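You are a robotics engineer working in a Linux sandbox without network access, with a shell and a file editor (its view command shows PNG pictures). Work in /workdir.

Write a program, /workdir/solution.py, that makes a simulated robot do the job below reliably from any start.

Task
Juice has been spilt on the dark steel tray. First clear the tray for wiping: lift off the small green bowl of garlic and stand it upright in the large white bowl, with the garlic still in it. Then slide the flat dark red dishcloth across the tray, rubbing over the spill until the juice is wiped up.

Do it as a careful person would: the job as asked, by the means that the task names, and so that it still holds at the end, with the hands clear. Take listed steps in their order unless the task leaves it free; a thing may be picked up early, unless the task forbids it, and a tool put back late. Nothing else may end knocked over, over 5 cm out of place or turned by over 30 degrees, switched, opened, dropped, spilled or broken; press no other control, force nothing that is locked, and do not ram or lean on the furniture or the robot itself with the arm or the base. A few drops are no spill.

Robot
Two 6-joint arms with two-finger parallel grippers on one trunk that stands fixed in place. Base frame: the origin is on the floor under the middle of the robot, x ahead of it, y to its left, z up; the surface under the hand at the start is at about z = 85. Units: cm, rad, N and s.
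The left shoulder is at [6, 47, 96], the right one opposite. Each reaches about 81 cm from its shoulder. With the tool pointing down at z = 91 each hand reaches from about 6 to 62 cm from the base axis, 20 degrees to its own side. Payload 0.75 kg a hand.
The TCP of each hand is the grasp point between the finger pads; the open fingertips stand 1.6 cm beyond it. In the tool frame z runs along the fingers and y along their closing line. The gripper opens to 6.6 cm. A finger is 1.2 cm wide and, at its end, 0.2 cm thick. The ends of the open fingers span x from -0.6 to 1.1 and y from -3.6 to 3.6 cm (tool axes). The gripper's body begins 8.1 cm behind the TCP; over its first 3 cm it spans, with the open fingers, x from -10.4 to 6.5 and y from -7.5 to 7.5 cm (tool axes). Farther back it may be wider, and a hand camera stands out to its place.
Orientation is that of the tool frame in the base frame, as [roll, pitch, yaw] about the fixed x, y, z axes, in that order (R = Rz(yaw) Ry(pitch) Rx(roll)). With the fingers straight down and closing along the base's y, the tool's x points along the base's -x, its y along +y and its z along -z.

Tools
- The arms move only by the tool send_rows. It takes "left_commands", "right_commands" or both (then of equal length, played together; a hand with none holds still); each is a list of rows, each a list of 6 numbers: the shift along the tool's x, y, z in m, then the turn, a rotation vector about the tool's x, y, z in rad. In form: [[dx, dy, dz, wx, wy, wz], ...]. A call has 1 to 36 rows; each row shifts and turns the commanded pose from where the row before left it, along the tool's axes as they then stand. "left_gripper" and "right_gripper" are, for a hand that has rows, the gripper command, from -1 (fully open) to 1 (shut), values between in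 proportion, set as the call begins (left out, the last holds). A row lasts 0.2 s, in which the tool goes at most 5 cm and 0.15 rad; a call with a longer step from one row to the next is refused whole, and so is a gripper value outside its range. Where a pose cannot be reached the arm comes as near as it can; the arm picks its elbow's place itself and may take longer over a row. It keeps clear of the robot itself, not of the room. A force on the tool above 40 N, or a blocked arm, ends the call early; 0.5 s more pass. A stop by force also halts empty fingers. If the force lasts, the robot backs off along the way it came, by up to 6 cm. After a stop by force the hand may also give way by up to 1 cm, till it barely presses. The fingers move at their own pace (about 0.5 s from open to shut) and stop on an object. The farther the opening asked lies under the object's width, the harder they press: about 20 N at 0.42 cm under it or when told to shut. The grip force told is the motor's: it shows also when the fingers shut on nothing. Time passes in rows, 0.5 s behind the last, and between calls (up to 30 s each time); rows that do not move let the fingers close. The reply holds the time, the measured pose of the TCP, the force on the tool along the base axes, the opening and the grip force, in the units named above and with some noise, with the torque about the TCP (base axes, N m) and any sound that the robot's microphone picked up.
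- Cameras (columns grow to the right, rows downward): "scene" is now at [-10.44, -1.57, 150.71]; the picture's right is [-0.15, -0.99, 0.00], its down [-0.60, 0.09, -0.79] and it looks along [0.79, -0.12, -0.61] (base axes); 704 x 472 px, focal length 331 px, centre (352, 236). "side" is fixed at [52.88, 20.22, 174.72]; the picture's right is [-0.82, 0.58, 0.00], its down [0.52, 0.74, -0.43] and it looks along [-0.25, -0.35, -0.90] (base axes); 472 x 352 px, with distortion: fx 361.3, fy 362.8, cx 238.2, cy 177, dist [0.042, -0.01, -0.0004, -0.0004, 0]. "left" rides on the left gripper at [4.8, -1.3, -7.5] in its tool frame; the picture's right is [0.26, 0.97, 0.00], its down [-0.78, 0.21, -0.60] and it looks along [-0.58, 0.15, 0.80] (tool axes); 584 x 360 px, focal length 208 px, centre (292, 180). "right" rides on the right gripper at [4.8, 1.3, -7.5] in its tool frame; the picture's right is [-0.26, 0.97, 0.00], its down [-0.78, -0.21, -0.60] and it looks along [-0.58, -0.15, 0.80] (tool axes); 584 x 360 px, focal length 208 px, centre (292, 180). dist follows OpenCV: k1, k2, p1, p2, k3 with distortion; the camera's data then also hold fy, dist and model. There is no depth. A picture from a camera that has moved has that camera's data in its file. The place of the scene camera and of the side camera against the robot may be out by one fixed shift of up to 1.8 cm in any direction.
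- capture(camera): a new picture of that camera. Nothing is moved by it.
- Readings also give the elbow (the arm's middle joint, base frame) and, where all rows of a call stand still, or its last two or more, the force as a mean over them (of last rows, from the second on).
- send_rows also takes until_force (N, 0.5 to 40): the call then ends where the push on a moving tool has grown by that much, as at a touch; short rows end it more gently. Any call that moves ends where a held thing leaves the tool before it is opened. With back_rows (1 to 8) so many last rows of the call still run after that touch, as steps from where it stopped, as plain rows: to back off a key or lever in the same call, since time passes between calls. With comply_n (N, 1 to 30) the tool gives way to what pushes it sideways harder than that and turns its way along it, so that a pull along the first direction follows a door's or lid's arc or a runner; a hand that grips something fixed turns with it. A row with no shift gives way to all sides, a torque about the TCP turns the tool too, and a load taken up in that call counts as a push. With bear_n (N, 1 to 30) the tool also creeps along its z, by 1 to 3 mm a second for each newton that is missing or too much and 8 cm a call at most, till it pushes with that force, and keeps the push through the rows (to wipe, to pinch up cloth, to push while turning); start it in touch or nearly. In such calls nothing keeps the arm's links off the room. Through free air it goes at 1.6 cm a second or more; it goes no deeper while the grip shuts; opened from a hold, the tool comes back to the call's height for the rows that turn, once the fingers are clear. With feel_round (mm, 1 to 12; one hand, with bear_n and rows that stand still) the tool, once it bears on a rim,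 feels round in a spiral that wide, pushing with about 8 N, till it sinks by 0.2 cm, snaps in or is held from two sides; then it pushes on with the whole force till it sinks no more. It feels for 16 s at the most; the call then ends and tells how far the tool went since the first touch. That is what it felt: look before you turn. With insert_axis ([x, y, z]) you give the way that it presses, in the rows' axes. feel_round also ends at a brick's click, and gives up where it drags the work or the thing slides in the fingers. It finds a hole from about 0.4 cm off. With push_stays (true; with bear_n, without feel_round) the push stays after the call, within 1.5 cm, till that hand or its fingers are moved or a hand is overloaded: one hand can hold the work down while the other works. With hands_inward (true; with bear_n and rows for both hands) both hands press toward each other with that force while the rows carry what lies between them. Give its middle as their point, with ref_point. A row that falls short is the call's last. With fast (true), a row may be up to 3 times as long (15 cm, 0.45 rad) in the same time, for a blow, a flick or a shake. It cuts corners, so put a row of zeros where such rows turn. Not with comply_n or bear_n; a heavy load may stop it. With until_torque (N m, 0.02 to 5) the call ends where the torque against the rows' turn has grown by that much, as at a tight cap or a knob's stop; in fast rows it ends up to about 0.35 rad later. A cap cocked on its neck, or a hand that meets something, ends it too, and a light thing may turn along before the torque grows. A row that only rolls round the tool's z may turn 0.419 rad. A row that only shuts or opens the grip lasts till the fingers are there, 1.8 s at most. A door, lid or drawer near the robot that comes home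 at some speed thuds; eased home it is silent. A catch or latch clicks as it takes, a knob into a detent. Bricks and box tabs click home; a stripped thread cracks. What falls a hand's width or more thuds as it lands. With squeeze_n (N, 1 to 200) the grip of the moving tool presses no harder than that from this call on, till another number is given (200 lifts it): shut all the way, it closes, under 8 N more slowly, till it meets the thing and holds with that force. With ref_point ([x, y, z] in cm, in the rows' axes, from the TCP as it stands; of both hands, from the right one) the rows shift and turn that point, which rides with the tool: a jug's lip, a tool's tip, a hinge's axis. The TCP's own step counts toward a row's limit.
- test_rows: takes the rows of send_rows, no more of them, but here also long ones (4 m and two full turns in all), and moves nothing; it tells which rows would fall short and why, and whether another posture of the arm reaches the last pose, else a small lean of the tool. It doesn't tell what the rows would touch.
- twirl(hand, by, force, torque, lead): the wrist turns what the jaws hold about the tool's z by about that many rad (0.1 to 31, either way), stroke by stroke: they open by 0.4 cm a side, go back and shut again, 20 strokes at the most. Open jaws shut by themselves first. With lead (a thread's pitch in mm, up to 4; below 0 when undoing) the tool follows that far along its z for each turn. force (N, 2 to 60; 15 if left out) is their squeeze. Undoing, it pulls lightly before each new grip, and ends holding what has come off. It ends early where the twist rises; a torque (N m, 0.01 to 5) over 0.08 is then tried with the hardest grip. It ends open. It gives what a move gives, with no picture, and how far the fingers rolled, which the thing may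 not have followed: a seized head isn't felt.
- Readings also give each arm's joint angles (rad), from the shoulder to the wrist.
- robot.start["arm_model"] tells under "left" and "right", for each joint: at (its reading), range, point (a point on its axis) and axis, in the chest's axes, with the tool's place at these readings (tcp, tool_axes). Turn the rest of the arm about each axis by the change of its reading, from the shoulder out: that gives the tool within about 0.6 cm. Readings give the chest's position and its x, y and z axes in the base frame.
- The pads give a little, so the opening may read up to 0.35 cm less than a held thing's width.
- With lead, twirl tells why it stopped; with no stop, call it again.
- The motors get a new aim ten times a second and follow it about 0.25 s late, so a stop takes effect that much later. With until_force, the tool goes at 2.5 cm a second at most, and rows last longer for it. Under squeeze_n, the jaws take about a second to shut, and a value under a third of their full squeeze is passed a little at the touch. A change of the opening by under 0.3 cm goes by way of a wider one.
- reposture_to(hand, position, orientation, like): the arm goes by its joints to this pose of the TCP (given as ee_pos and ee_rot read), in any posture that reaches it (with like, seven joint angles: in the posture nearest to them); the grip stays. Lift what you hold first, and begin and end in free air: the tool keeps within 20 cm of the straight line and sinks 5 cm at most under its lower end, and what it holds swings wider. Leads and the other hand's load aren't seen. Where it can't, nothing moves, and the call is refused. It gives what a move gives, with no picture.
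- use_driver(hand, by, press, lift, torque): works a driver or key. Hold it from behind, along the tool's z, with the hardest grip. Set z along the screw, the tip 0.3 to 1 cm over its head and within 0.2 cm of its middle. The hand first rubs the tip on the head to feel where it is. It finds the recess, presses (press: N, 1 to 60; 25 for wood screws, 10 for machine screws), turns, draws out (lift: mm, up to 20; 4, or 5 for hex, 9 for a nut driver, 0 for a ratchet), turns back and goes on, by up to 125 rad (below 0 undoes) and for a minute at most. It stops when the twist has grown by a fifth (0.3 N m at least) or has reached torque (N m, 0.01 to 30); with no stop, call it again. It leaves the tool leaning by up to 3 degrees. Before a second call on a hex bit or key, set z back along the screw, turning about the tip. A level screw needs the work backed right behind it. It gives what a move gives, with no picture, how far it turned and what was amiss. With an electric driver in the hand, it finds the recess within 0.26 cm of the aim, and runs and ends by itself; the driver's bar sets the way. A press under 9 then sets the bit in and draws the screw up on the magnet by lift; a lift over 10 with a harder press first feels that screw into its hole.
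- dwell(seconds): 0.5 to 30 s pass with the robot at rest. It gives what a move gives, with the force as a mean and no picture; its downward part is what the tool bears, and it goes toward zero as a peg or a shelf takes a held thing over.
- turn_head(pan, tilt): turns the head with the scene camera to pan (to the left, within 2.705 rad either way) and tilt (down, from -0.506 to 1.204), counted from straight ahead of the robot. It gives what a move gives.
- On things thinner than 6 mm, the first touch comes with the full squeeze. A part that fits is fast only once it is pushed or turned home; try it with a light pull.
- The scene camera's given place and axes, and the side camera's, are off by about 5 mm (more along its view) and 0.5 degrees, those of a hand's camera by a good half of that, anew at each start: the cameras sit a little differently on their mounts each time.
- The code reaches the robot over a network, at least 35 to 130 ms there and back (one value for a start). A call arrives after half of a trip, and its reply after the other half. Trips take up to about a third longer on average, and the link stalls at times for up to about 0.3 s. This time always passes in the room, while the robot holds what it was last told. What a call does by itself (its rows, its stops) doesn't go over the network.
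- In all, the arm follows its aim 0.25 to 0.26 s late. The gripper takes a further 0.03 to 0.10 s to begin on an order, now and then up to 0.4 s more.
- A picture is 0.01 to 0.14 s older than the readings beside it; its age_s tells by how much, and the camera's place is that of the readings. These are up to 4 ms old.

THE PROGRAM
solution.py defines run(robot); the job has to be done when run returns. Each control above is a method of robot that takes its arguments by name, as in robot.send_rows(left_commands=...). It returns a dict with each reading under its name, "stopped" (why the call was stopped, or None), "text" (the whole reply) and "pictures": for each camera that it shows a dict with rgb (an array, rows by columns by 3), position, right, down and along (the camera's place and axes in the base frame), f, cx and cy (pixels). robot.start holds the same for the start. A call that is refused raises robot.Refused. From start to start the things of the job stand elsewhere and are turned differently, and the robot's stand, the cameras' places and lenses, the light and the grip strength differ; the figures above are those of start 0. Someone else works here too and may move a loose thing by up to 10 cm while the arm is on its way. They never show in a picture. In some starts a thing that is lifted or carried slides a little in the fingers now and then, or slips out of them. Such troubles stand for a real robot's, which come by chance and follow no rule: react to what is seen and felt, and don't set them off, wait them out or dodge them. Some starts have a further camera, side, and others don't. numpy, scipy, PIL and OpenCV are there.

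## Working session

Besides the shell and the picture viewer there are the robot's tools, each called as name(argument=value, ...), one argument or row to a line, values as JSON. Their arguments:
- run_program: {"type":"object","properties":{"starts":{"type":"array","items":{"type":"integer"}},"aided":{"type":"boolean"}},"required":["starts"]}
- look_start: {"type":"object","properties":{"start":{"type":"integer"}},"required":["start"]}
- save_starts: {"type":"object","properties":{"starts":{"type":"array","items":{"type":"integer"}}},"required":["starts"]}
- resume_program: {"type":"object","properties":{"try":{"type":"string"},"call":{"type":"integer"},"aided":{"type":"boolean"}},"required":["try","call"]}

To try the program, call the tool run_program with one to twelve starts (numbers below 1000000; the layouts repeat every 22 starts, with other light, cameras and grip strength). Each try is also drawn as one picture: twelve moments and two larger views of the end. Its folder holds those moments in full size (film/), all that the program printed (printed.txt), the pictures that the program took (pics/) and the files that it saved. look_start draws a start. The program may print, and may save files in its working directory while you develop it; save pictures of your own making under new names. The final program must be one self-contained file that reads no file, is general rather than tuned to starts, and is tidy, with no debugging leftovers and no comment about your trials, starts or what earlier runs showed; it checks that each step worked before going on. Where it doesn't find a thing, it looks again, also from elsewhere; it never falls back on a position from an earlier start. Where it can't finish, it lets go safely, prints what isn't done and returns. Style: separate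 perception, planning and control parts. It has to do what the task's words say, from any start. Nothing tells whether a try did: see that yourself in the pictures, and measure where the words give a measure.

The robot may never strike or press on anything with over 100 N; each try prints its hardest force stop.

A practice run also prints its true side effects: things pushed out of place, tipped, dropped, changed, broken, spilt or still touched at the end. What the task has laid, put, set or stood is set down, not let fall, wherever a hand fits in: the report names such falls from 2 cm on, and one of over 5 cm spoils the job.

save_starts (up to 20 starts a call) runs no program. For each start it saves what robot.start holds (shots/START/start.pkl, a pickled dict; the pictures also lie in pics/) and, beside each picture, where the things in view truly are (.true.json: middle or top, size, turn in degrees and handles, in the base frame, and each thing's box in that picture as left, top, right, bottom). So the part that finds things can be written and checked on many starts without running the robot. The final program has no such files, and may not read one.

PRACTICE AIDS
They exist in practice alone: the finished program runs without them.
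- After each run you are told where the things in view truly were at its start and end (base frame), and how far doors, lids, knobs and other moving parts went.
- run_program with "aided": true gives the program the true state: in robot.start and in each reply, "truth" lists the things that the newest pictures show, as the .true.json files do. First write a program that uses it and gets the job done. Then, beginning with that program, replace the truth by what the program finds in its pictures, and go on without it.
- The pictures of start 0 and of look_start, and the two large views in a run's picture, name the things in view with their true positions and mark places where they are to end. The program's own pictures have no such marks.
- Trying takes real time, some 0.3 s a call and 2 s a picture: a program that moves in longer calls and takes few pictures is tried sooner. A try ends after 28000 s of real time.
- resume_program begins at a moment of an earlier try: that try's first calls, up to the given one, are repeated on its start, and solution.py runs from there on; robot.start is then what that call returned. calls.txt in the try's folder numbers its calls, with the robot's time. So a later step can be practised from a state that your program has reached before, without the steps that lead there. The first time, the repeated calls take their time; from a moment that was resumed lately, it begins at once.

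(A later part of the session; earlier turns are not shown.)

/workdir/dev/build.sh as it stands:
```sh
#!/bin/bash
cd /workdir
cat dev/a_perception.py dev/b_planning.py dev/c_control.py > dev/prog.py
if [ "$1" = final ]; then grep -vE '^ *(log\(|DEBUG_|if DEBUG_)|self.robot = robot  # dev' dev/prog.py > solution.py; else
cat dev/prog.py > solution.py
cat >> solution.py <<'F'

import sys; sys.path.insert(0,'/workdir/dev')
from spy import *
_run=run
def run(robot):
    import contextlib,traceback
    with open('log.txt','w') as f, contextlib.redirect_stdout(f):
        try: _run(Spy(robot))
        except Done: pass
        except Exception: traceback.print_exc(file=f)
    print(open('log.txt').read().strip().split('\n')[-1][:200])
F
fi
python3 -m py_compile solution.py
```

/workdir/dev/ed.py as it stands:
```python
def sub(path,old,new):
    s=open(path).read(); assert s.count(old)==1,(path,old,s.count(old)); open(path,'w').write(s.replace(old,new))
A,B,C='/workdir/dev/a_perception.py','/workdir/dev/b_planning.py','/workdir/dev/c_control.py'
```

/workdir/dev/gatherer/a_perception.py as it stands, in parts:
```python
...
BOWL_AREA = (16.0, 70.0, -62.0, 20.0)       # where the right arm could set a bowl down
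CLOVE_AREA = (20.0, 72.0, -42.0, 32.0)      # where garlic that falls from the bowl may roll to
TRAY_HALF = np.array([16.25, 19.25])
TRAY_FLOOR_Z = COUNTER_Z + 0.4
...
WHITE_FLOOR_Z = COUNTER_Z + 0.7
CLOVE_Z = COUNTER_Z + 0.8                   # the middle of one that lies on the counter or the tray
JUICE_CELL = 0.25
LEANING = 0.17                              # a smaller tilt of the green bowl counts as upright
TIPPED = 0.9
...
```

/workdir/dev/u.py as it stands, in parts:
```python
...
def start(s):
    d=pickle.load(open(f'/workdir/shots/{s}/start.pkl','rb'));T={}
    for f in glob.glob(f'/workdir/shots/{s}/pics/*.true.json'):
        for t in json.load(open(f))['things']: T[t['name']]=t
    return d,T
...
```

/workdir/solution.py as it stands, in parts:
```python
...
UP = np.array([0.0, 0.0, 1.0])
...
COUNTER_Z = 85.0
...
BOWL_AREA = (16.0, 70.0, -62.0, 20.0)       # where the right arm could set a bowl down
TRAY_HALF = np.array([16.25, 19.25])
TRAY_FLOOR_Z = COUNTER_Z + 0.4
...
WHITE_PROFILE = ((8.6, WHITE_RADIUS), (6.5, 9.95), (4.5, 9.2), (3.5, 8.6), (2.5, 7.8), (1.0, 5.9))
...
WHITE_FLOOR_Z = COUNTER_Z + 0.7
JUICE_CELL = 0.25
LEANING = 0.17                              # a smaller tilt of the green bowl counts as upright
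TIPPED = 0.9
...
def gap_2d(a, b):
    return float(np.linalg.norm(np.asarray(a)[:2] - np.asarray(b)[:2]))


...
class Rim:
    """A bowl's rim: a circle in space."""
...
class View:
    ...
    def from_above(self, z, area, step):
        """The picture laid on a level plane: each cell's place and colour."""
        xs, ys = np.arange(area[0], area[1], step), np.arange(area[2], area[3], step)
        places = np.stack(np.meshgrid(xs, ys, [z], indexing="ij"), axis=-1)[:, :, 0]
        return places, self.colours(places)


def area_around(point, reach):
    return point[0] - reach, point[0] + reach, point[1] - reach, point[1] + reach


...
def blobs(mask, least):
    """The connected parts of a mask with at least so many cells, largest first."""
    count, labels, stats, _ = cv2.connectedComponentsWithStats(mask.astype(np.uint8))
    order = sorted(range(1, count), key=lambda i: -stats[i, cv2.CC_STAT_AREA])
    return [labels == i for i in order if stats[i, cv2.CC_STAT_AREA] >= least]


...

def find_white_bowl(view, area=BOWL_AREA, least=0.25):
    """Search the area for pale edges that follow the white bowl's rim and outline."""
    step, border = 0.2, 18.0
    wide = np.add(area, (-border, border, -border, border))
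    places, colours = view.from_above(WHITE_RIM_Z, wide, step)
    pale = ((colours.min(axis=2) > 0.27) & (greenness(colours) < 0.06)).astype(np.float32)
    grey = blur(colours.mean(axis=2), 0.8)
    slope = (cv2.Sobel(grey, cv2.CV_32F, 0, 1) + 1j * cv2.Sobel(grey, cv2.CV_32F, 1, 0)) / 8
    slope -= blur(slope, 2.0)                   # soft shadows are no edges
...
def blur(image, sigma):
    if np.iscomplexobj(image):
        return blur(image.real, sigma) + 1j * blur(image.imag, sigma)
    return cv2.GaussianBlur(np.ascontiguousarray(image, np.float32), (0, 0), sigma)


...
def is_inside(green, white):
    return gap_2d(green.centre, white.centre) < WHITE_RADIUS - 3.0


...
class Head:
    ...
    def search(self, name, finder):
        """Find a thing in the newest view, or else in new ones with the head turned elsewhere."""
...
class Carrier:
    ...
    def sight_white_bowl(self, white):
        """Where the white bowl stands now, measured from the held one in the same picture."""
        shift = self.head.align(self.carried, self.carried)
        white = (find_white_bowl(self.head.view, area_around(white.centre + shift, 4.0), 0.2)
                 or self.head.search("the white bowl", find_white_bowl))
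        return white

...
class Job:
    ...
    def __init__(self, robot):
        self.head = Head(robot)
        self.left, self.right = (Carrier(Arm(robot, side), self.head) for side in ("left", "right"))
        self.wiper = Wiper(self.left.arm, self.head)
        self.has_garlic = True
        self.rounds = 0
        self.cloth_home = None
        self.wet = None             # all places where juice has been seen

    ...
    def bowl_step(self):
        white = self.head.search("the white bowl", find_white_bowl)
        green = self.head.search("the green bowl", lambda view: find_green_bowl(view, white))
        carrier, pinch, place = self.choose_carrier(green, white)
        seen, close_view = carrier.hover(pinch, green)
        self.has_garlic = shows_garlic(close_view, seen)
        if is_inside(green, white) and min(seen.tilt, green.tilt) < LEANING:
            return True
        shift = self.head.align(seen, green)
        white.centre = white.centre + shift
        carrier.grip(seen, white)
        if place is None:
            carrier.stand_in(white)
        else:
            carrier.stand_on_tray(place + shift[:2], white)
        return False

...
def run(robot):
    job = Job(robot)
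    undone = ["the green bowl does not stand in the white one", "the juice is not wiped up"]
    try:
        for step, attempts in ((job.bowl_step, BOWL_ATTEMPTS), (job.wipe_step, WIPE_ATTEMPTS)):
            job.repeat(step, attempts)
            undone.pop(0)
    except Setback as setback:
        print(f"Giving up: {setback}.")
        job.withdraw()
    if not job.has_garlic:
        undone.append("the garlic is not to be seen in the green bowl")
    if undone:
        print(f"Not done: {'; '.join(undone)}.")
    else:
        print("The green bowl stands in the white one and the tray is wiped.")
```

```bash
cd /workdir; python3 - <<'E'
import sys;sys.path.insert(0,'dev')
from ed import *
sub(A,'''TRAY_HALF = np.array''','''CLOVE_AREA = (20.0, 72.0, -42.0, 32.0)      # where garlic that falls from the bowl may roll to
TRAY_HALF = np.array''')
sub(A,'''JUICE_CELL = 0.25
''','''CLOVE_Z = COUNTER_Z + 0.8                   # the middle of one that lies on the counter or the tray
JUICE_CELL = 0.25
''')
sub(A,'''def find_white_bowl(''','''def count_stray_cloves(view, white):
    """Count small cream-coloured spots on the tray and the counter, leaving out the white bowl."""
    def is_seen_against_bowl(point):
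        ray = (point - view.origin) / (point[2] - view.origin[2])
        return any(gap_2d(point + (COUNTER_Z + height - point[2]) * ray, white.centre) < radius + 1.0
                   for height, radius in WHITE_PROFILE)

    step = 0.2
    places, colours = view.from_above(CLOVE_Z, CLOVE_AREA, step)
    red, green, blue = np.moveaxis(blur(colours, 1.0), -1, 0)
    cream = np.clip(green - blue, -0.1, 0.12) + 0.025 * blue
    mask = (cream - blur(cream, 12.0) > 0.033) & (blue > 0.3) & (red > 0.96 * green) & (red < 1.1 * green)
    disc = cv2.getStructuringElement(cv2.MORPH_ELLIPSE, (5, 5))     # wider than the glints on the tray's edge
    spots = blobs(cv2.morphologyEx(mask.astype(np.uint8), cv2.MORPH_OPEN, disc), 1.0 / step ** 2)
    return sum(spot.sum() < 12.0 / step ** 2 and not is_seen_against_bowl(places[spot].mean(axis=0))
               for spot in spots)


def find_white_bowl(''')
sub(C,'''        white = (find_white_bowl(self.head.view, area_around(white.centre + shift, 4.0), 0.2)
                 or self.head.search("the white bowl", find_white_bowl))
''','''        white = (find_white_bowl(self.head.view)
                 or find_white_bowl(self.head.view, area_around(white.centre + shift, 4.0), 0.2)
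                 or self.head.search("the white bowl", find_white_bowl))
''')
sub(C,'''        white.centre = white.centre + shift
''','''        white = find_white_bowl(self.head.view) or Rim(white.centre + shift, UP)
''')
sub(C,'''        if is_inside(green, white) and min(seen.tilt, green.tilt) < LEANING:
            return True
''','''        if is_inside(green, white) and min(seen.tilt, green.tilt) < LEANING:
            self.stray_cloves = count_stray_cloves(self.head.view, white)
            return True
''')
sub(C,'''        self.has_garlic = True
''','''        self.has_garlic = True
        self.stray_cloves = 0
''')
sub(C,'''    if undone:
''','''    if job.stray_cloves:
        undone.append(f"garlic has fallen out of the green bowl (cloves seen: {job.stray_cloves})")
    if undone:
''')
E
dev/build.sh
cat >> solution.py <<'F'

_r2=run
def run(robot):
    # development: the first sighting of each thing is shifted, as if it had been moved after it
    rng=np.random.default_rng(int(abs(robot.start['left_ee_pos'][0])*1000))
    def stale(name,k,ok):
        f=globals()[name];done=[]
        def g(*a,**kw):
            r=f(*a,**kw)
            if r is not None and not done:
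                done.append(1)
                for _ in range(50):
                    an=rng.uniform(0,6.28);d=rng.uniform(3,10)*np.array([np.cos(an),np.sin(an),0])[:k]
                    if ok(r.centre+d): break
                r.centre=r.centre+d;print('STALE',name,d.round(1))
            return r
        globals()[name]=g
    stale('find_green_bowl',3,lambda c:c[0]<60 and -2<c[1]<22);stale('find_white_bowl',3,lambda c:c[1]<-20);stale('find_cloth',2,lambda c:c[0]<58 and -2<c[1]<24)
    _r2(robot)
F
python3 -m py_compile solution.py
```

```text
(no output)
```

run_program(
  starts=[200,203,207,212],
)

```text
start 200: the program ran to its end; ended at 178 s after 98 calls; force stops 0; side effects: none; picture: runs/037_start200/film.png
truly, at the start (base frame, cm): green bowl middle [56.5, 5.1, 88.0], turned -90.0 degrees; mince bowl top [28.4, -28.3, 85.7], turned 98.0 degrees; dark red dishcloth middle [41.7, 1.8, 86.0], its own corners [[35.6, 8.2, 85.7], [35.5, -4.2, 85.7], [36.0, -4.5, 86.3], [35.9, 8.0, 86.3]], 52% lying open; large white bowl middle [28.4, -28.3, 89.3], turned 98.0 degrees; cooker power key middle [35.3, 36.4, 91.0], slid to -0.0 (shut 0.0, open 0.2); dark steel tray middle [50.5, 13.1, 85.8], turned -90.0 degrees; cooker more key middle [35.3, 39.7, 91.0], slid to -0.0 (shut 0.0, open 0.2); chopper cord middle [57.8, 22.8, 95.5]; cooker less key middle [35.3, 42.8, 91.0], slid to -0.0 (shut 0.0, open 0.2)
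truly, at the end (base frame, cm): green bowl middle [29.3, -27.3, 88.3], turned -102.0 degrees; mince bowl top [28.4, -28.3, 85.7], turned 98.0 degrees; dark red dishcloth middle [46.5, 5.1, 85.9], its own corners [[40.4, 11.5, 85.7], [40.3, -1.0, 85.7], [40.9, -1.2, 86.3], [40.7, 11.1, 86.3]], 52% lying open; cooker more key middle [35.3, 39.7, 91.0], slid to -0.0 (shut 0.0, open 0.2); cooker less key middle [35.3, 42.8, 91.0], slid to -0.0 (shut 0.0, open 0.2); cooker power key middle [35.3, 36.4, 91.0], slid to -0.0 (shut 0.0, open 0.2); large white bowl middle [28.4, -28.3, 89.3], turned 98.0 degrees; brown bowl middle [29.5, -50.5, 87.6], turned -90.0 degrees; steel stock pot middle [55.5, 47.4, 100.5], turned -90.0 degrees; teal chopper lid middle [33.1, 73.1, 99.2], turned -66.0 degrees; soup spoon middle [36.0, -62.0, 85.9], turned -2.0 degrees; black induction cooker middle [50.7, 47.3, 88.0], turned -90.0 degrees; steel chopper bowl middle [33.1, 73.1, 91.6], turned -66.0 degrees; chopper cord middle [57.8, 22.8, 95.5]
truly, parts that move: cooker power key slides from 0 (shut) to 2 (open) mm: -0 at the start, -0 to -0 on the way, -0 at the end; cooker more key slides from 0 (shut) to 2 (open) mm: -0 at the start, -0 to -0 on the way, -0 at the end; cooker less key slides from 0 (shut) to 2 (open) mm: -0 at the start, -0 to -0 on the way, -0 at the end; top right drawer unit drawer slides from 0 (shut) to 495 (open) mm: 0 at the start, 0 to 0 on the way, 0 at the end; left middle cupboard door turns from 0 (shut) to 108 (open) degrees: 0 at the start, 0 to 0 on the way, 0 at the end; top left drawer unit drawer slides from 0 (shut) to 495 (open) mm: 0 at the start, 0 to 0 on the way, 0 at the end
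The green bowl stands in the white one and the tray is wiped.

start 203: the program ran to its end; ended at 173 s after 99 calls; force stops 0; side effects: none; picture: runs/037_start203/film.png
truly, at the start (base frame, cm): green bowl middle [56.5, 5.1, 88.0], turned -90.0 degrees; mince bowl top [46.1, -29.6, 85.7], turned -73.0 degrees; dark red dishcloth middle [41.7, 1.8, 86.0], its own corners [[35.6, 8.2, 85.7], [35.5, -4.2, 85.7], [36.0, -4.5, 86.3], [35.9, 8.0, 86.3]], 52% lying open; crescent key middle [31.8, 72.4, 117.3], slid to -0.0 (shut 0.0, open 0.3); pulse key middle [34.4, 73.8, 117.3], slid to -0.0 (shut 0.0, open 0.3); teal chopper motor middle [31.2, 72.1, 108.3], turned -152.0 degrees; teal chopper lid middle [33.1, 73.1, 99.2], turned -66.0 degrees; steel chopper bowl middle [33.1, 73.1, 91.6], turned -66.0 degrees; white chopper spindle middle [33.1, 73.1, 93.1], turned -90.0 degrees; large white bowl middle [46.1, -29.6, 89.3], turned -73.0 degrees; cooker less key middle [35.3, 42.8, 91.0], slid to -0.0 (shut 0.0, open 0.2); cooker more key middle [35.3, 39.7, 91.0], slid to -0.0 (shut 0.0, open 0.2); steel stock pot middle [55.5, 47.4, 100.5], turned -90.0 degrees; cooker power key middle [35.3, 36.4, 91.0], slid to -0.0 (shut 0.0, open 0.2); dark steel tray middle [50.5, 13.1, 85.8], turned -90.0 degrees; black induction cooker middle [50.7, 47.3, 88.0], turned -90.0 degrees
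truly, at the end (base frame, cm): green bowl middle [48.1, -29.0, 88.3], turned -112.0 degrees; mince bowl top [46.1, -29.6, 85.7], turned -73.0 degrees; dark red dishcloth middle [45.7, 3.0, 85.9], its own corners [[39.6, 9.5, 85.7], [39.5, -3.0, 85.7], [40.0, -3.3, 86.3], [39.9, 9.2, 86.3]], 52% lying open; cooker more key middle [35.3, 39.7, 91.0], slid to -0.0 (shut 0.0, open 0.2); cooker power key middle [35.3, 36.4, 91.0], slid to -0.0 (shut 0.0, open 0.2); cooker less key middle [35.3, 42.8, 91.0], slid to -0.0 (shut 0.0, open 0.2); brown bowl middle [29.5, -50.5, 87.6], turned -90.0 degrees; crescent key middle [31.8, 72.4, 117.3], slid to -0.0 (shut 0.0, open 0.3); round middle key middle [33.1, 73.1, 117.3], slid to -0.0 (shut 0.0, open 0.3); teal chopper motor middle [31.2, 72.1, 108.3], turned -152.0 degrees; large white bowl middle [46.1, -29.6, 89.3], turned -73.0 degrees; pulse key middle [34.4, 73.8, 117.3], slid to -0.0 (shut 0.0, open 0.3); steel stock pot middle [55.5, 47.4, 100.5], turned -90.0 degrees; teal chopper lid middle [33.1, 73.1, 99.2], turned -66.0 degrees; soup spoon middle [36.0, -62.0, 85.9], turned -2.0 degrees; black induction cooker middle [50.7, 47.3, 88.0], turned -90.0 degrees
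truly, parts that move: crescent key slides from 0 (shut) to 3 (open) mm: -0 at the start, -0 to -0 on the way, -0 at the end; pulse key slides from 0 (shut) to 3 (open) mm: -0 at the start, -0 to -0 on the way, -0 at the end; cooker less key slides from 0 (shut) to 2 (open) mm: -0 at the start, -0 to -0 on the way, -0 at the end; cooker more key slides from 0 (shut) to 2 (open) mm: -0 at the start, -0 to -0 on the way, -0 at the end; cooker power key slides from 0 (shut) to 2 (open) mm: -0 at the start, -0 to -0 on the way, -0 at the end; round middle key slides from 0 (shut) to 3 (open) mm: -0 at the start, -0 to -0 on the way, -0 at the end; top right drawer unit drawer slides from 0 (shut) to 495 (open) mm: 0 at the start, 0 to 0 on the way, 0 at the end; left middle cupboard door turns from 0 (shut) to 108 (open) degrees: 0 at the start, 0 to 0 on the way, 0 at the end
The green bowl stands in the white one and the tray is wiped.

start 207: the program ran to its end; ended at 167 s after 98 calls; force stops 0; side effects: none; picture: runs/037_start207/film.png
truly, at the start (base frame, cm): green bowl middle [56.5, 5.1, 88.0], turned -90.0 degrees; mince bowl top [46.5, -26.5, 85.7], turned -29.0 degrees; dark red dishcloth middle [41.7, 1.8, 86.0], its own corners [[35.6, 8.3, 85.7], [35.5, -4.2, 85.7], [36.0, -4.5, 86.3], [35.9, 8.0, 86.3]], 52% lying open; cooker power key middle [35.3, 36.4, 91.0], slid to -0.0 (shut 0.0, open 0.2); large white bowl middle [46.5, -26.5, 89.3], turned -29.0 degrees; dark steel tray middle [50.5, 13.1, 85.8], turned -90.0 degrees; cooker more key middle [35.3, 39.7, 91.0], slid to -0.0 (shut 0.0, open 0.2); chopper cord middle [57.8, 22.8, 95.5]; cooker less key middle [35.3, 42.8, 91.0], slid to -0.0 (shut 0.0, open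 0.2); brown bowl middle [29.5, -50.5, 87.6], turned -90.0 degrees
truly, at the end (base frame, cm): green bowl middle [47.5, -25.7, 88.3], turned -112.0 degrees; mince bowl top [46.5, -26.5, 85.7], turned -29.0 degrees; dark red dishcloth middle [43.2, 4.5, 85.9], its own corners [[37.4, 11.2, 85.7], [36.7, -1.3, 85.7], [37.3, -1.5, 86.3], [37.6, 10.9, 86.3]], 54% lying open; cooker more key middle [35.3, 39.7, 91.0], slid to -0.0 (shut 0.0, open 0.2); cooker less key middle [35.3, 42.8, 91.0], slid to -0.0 (shut 0.0, open 0.2); cooker power key middle [35.3, 36.4, 91.0], slid to -0.0 (shut 0.0, open 0.2); brown bowl middle [29.5, -50.5, 87.6], turned -90.0 degrees; teal chopper motor middle [31.2, 72.1, 108.3], turned -152.0 degrees; steel stock pot middle [55.5, 47.4, 100.5], turned -90.0 degrees; large white bowl middle [46.5, -26.5, 89.3], turned -29.0 degrees; teal chopper lid middle [33.1, 73.1, 99.2], turned -66.0 degrees; black induction cooker middle [50.7, 47.3, 88.0], turned -90.0 degrees; soup spoon middle [36.0, -62.0, 85.9], turned -2.0 degrees; steel chopper bowl middle [33.1, 73.1, 91.6], turned -66.0 degrees; white chopper spindle middle [33.1, 73.1, 93.1], turned -90.0 degrees; chopper cord middle [57.8, 22.8, 95.5]
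truly, parts that move: cooker power key slides from 0 (shut) to 2 (open) mm: -0 at the start, -0 to -0 on the way, -0 at the end; cooker more key slides from 0 (shut) to 2 (open) mm: -0 at the start, -0 to -0 on the way, -0 at the end; cooker less key slides from 0 (shut) to 2 (open) mm: -0 at the start, -0 to -0 on the way, -0 at the end; top right drawer unit drawer slides from 0 (shut) to 495 (open) mm: 0 at the start, 0 to 0 on the way, 0 at the end; left middle cupboard door turns from 0 (shut) to 108 (open) degrees: 0 at the start, 0 to 0 on the way, 0 at the end; top left drawer unit drawer slides from 0 (shut) to 495 (open) mm: 0 at the start, 0 to 0 on the way, 0 at the end
The green bowl stands in the white one and the tray is wiped.

start 212: the program ran to its end; ended at 173 s after 92 calls; force stops 0; side effects: none; picture: runs/037_start212/film.png
truly, at the start (base frame, cm): green bowl middle [56.5, 5.1, 88.0], turned -90.0 degrees; mince bowl top [39.1, -24.7, 85.7], turned 32.0 degrees; dark red dishcloth middle [41.7, 1.8, 86.0], its own corners [[35.6, 8.2, 85.7], [35.5, -4.2, 85.7], [36.0, -4.5, 86.3], [35.9, 8.0, 86.3]], 52% lying open; large white bowl middle [39.1, -24.7, 89.3], turned 32.0 degrees; cooker power key middle [35.3, 36.4, 91.0], slid to -0.0 (shut 0.0, open 0.2); dark steel tray middle [50.5, 13.1, 85.8], turned -90.0 degrees; cooker more key middle [35.3, 39.7, 91.0], slid to -0.0 (shut 0.0, open 0.2); chopper cord middle [57.8, 22.8, 95.5]; cooker less key middle [35.3, 42.8, 91.0], slid to -0.0 (shut 0.0, open 0.2); brown bowl middle [29.5, -50.5, 87.6], turned -90.0 degrees
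truly, at the end (base frame, cm): green bowl middle [39.8, -23.8, 88.3], turned -94.0 degrees; mince bowl top [39.1, -24.7, 85.7], turned 32.0 degrees; dark red dishcloth middle [42.4, 3.3, 85.9], its own corners [[36.3, 9.8, 85.7], [36.2, -2.7, 85.7], [36.7, -2.9, 86.3], [36.6, 9.6, 86.3]], 53% lying open; cooker more key middle [35.3, 39.7, 91.0], slid to -0.0 (shut 0.0, open 0.2); cooker power key middle [35.3, 36.4, 91.0], slid to -0.0 (shut 0.0, open 0.2); cooker less key middle [35.3, 42.8, 91.0], slid to -0.0 (shut 0.0, open 0.2); brown bowl middle [29.5, -50.5, 87.6], turned -90.0 degrees; large white bowl middle [39.1, -24.7, 89.3], turned 32.0 degrees; teal chopper motor middle [31.2, 72.1, 108.3], turned -152.0 degrees; steel stock pot middle [55.5, 47.4, 100.5], turned -90.0 degrees; teal chopper lid middle [33.1, 73.1, 99.2], turned -66.0 degrees; black induction cooker middle [50.7, 47.3, 88.0], turned -90.0 degrees; soup spoon middle [36.0, -62.0, 85.9], turned -2.0 degrees; steel chopper bowl middle [33.1, 73.1, 91.6], turned -66.0 degrees; white chopper spindle middle [33.1, 73.1, 93.1], turned -90.0 degrees; chopper cord middle [57.8, 22.8, 95.5]
truly, parts that move: cooker power key slides from 0 (shut) to 2 (open) mm: -0 at the start, -0 to -0 on the way, -0 at the end; cooker more key slides from 0 (shut) to 2 (open) mm: -0 at the start, -0 to -0 on the way, -0 at the end; cooker less key slides from 0 (shut) to 2 (open) mm: -0 at the start, -0 to -0 on the way, -0 at the end; top right drawer unit drawer slides from 0 (shut) to 495 (open) mm: 0 at the start, 0 to 0 on the way, 0 at the end; left middle cupboard door turns from 0 (shut) to 108 (open) degrees: 0 at the start, 0 to 0 on the way, 0 at the end; top left drawer unit drawer slides from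 0 (shut) to 495 (open) mm: 0 at the start, 0 to 0 on the way, 0 at the end
The green bowl stands in the white one and the tray is wiped.
```

```bash
cd /workdir; for r in 200 203 207 212; do echo == $r; grep -E "STALE|afresh|shift|Giving|Not done|juice|pinch error" runs/037_start$r/log.txt | cut -c1-110; done; cat dev/ends.py
```

```text
== 200
STALE find_white_bowl [1.2 4.4 0. ]
STALE find_green_bowl [-3.1 -3.5  0. ]
Looking afresh: the green bowl is no longer where it was.
 * shift [-0.76  0.9   0.  ]
 * pinch error [ 0.11 -0.02 -0.05]
 * shift [-0.91  0.83  0.  ]
 * shift [-0.26  0.98  0.  ]
STALE find_cloth [4.7 4.4]
 * juice 42.38 Rect[50.6 13.3] [32.5 38.5] 0 Rect[46.37  6.27] [12.2 12.6] 0
Looking afresh: the dishcloth is no longer where it was.
 * juice 42.19 Rect[50.6 13.3] [32.5 38.5] 0 Rect[41.8  1.9] [12.  12.6] 0
 * juice 0.00 Rect[50.6 13.3] [32.5 38.5] 0 Rect[45.57  5.09] [12.72 12.52] -1
 * juice 0.00 Rect[50.6 13.3] [32.5 38.5] 0 Rect[46.2  5.2] [12.8 12.4] 0
== 203
STALE find_white_bowl [-5.7  2.1  0. ]
STALE find_green_bowl [-7.1  3.5  0. ]
Looking afresh: the green bowl is no longer where it was.
 * shift [-0.07 -1.27  0.  ]
 * pinch error [ 0.02  0.08 -0.06]
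 * shift [ 0.1  -0.68  0.  ]
 * shift [-0.04 -0.86  0.  ]
STALE find_cloth [ 3.7 -1.6]
 * juice 38.62 Rect[50.9 13.3] [32.5 38.5] 0 Rect[46.02 -0.04] [11.8 12.4] 0
Looking afresh: the dishcloth has been moved.
 * juice 38.62 Rect[50.9 13.3] [32.5 38.5] 0 Rect[42.3  1.6] [11.8 12.4] 0
 * juice 0.00 Rect[51.2 13.3] [32.5 38.5] 0 Rect[45.68  2.42] [12.85 12.37] -1
 * juice 0.00 Rect[51.2 13.3] [32.5 38.5] 0 Rect[45.9  2.9] [12.6 12.2] 0
== 207
STALE find_white_bowl [4.3 3.9 0. ]
STALE find_green_bowl [-3.8 -4.1  0. ]
Looking afresh: the green bowl is no longer where it was.
 * shift [ 2.65 -0.74  0.  ]
 * pinch error [ 0.37 -0.12 -0.04]
 * shift [ 2.27 -0.38  0.  ]
 * shift [ 1.92 -0.72  0.  ]
STALE find_cloth [0.5 3.6]
 * juice 38.81 Rect[50.3 12.1] [32.5 38.5] 0 Rect[41.79  4.62] [11.68 12.45] -1
Looking afresh: the dishcloth has been moved.
 * juice 38.69 Rect[50.3 12.1] [32.5 38.5] 0 Rect[41.3  1. ] [11.4 12.4] 0
 * juice 0.00 Rect[50.3 12.1] [32.5 38.5] 0 Rect[42.04  3.83] [12.19 12.28] -1
 * juice 0.00 Rect[50.3 12.1] [32.5 38.5] 0 Rect[42.37  3.72] [12.17 12.29] -2
== 212
STALE find_white_bowl [-7.6  6.4  0. ]
STALE find_green_bowl [1.9 6.3 0. ]
STALE find_cloth [-5.1  2.3]
Looking afresh: the green bowl is no longer where it was.
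 * shift [-1.13  2.22  0.  ]
 * pinch error [-0.21 -0.1   0.01]
 * shift [-0.91  1.79  0.  ]
 * shift [-0.73  2.32  0.  ]
 * juice 40.56 Rect[49.4 14.8] [32.5 38.5] 0 Rect[40.9  3. ] [12.2 12.8] 0
 * juice 0.00 Rect[49.4 14.8] [32.5 38.5] 0 Rect[41.4  4.2] [12.4 12.8] 0
 * juice 0.00 Rect[49.4 14.8] [32.5 38.5] 0 Rect[41.3  4.6] [12.6 12.4] -0
"""end state of runs from the side camera (or scene): python3 dev/ends.py RUNPREFIX"""
import sys;sys.path.insert(0,'/workdir/dev')
from u import *
ims=[]
ds=[d for a in sys.argv[1:] for d in sorted(glob.glob(f'/workdir/runs/{a}*'),key=lambda d:int(d.split('start')[-1]))]
for d in ds:
    fs=[f for f in sorted(glob.glob(d+'/pics/*_side.png')) if '000_' not in f] or sorted(glob.glob(d+'/pics/*_scene.png'))
    im=gam(ortho(load(fs[-1]),86,17,75,-44,35,0.22),0.7).copy()
    cv2.putText(im,d.split('/')[-1],(5,255),0,0.5,(255,0,255),1);ims.append(im)
grid(ims,4,'/workdir/viz/a.png')
```

```bash
cd /workdir; dev/build.sh final; cp solution.py dev/final_v3.py; mkdir -p dev/v3; cp dev/a_perception.py dev/b_planning.py dev/c_control.py dev/v3/; diff dev/final_v2.py solution.py; awk 'length>110{print FILENAME": "FNR": "length}' solution.py; grep -nE "log\(|DEBUG|open\(|/workdir|# dev" solution.py; python3 -m pyflakes solution.py 2>&1 | head; wc -l solution.py; md5sum solution.py
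```

```text
17a18
> CLOVE_AREA = (20.0, 72.0, -42.0, 32.0)      # where garlic that falls from the bowl may roll to
29a31
> CLOVE_Z = COUNTER_Z + 0.8                   # the middle of one that lies on the counter or the tray
235a238,255
> def count_stray_cloves(view, white):
>     """Count small cream-coloured spots on the tray and the counter, leaving out the white bowl."""
>     def is_seen_against_bowl(point):
>         ray = (point - view.origin) / (point[2] - view.origin[2])
>         return any(gap_2d(point + (COUNTER_Z + height - point[2]) * ray, white.centre) < radius + 1.0
>                    for height, radius in WHITE_PROFILE)
> 
>     step = 0.2
>     places, colours = view.from_above(CLOVE_Z, CLOVE_AREA, step)
>     red, green, blue = np.moveaxis(blur(colours, 1.0), -1, 0)
>     cream = np.clip(green - blue, -0.1, 0.12) + 0.025 * blue
>     mask = (cream - blur(cream, 12.0) > 0.033) & (blue > 0.3) & (red > 0.96 * green) & (red < 1.1 * green)
>     disc = cv2.getStructuringElement(cv2.MORPH_ELLIPSE, (5, 5))     # wider than the glints on the tray's edge
>     spots = blobs(cv2.morphologyEx(mask.astype(np.uint8), cv2.MORPH_OPEN, disc), 1.0 / step ** 2)
>     return sum(spot.sum() < 12.0 / step ** 2 and not is_seen_against_bowl(places[spot].mean(axis=0))
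>                for spot in spots)
> 
> 
881c901,902
<         white = (find_white_bowl(self.head.view, area_around(white.centre + shift, 4.0), 0.2)
---
>         white = (find_white_bowl(self.head.view)
>                  or find_white_bowl(self.head.view, area_around(white.centre + shift, 4.0), 0.2)
995a1017
>         self.stray_cloves = 0
1032a1055
>             self.stray_cloves = count_stray_cloves(self.head.view, white)
1035c1058
<         white.centre = white.centre + shift
---
>         white = find_white_bowl(self.head.view) or Rim(white.centre + shift, UP)
1085a1109,1110
>     if job.stray_cloves:
>         undone.append(f"garlic has fallen out of the green bowl (cloves seen: {job.stray_cloves})")
python3.13: No module named pyflakes
1114 solution.py
d72e8ce678014869ee3240a1ea59b4d8  solution.py
```

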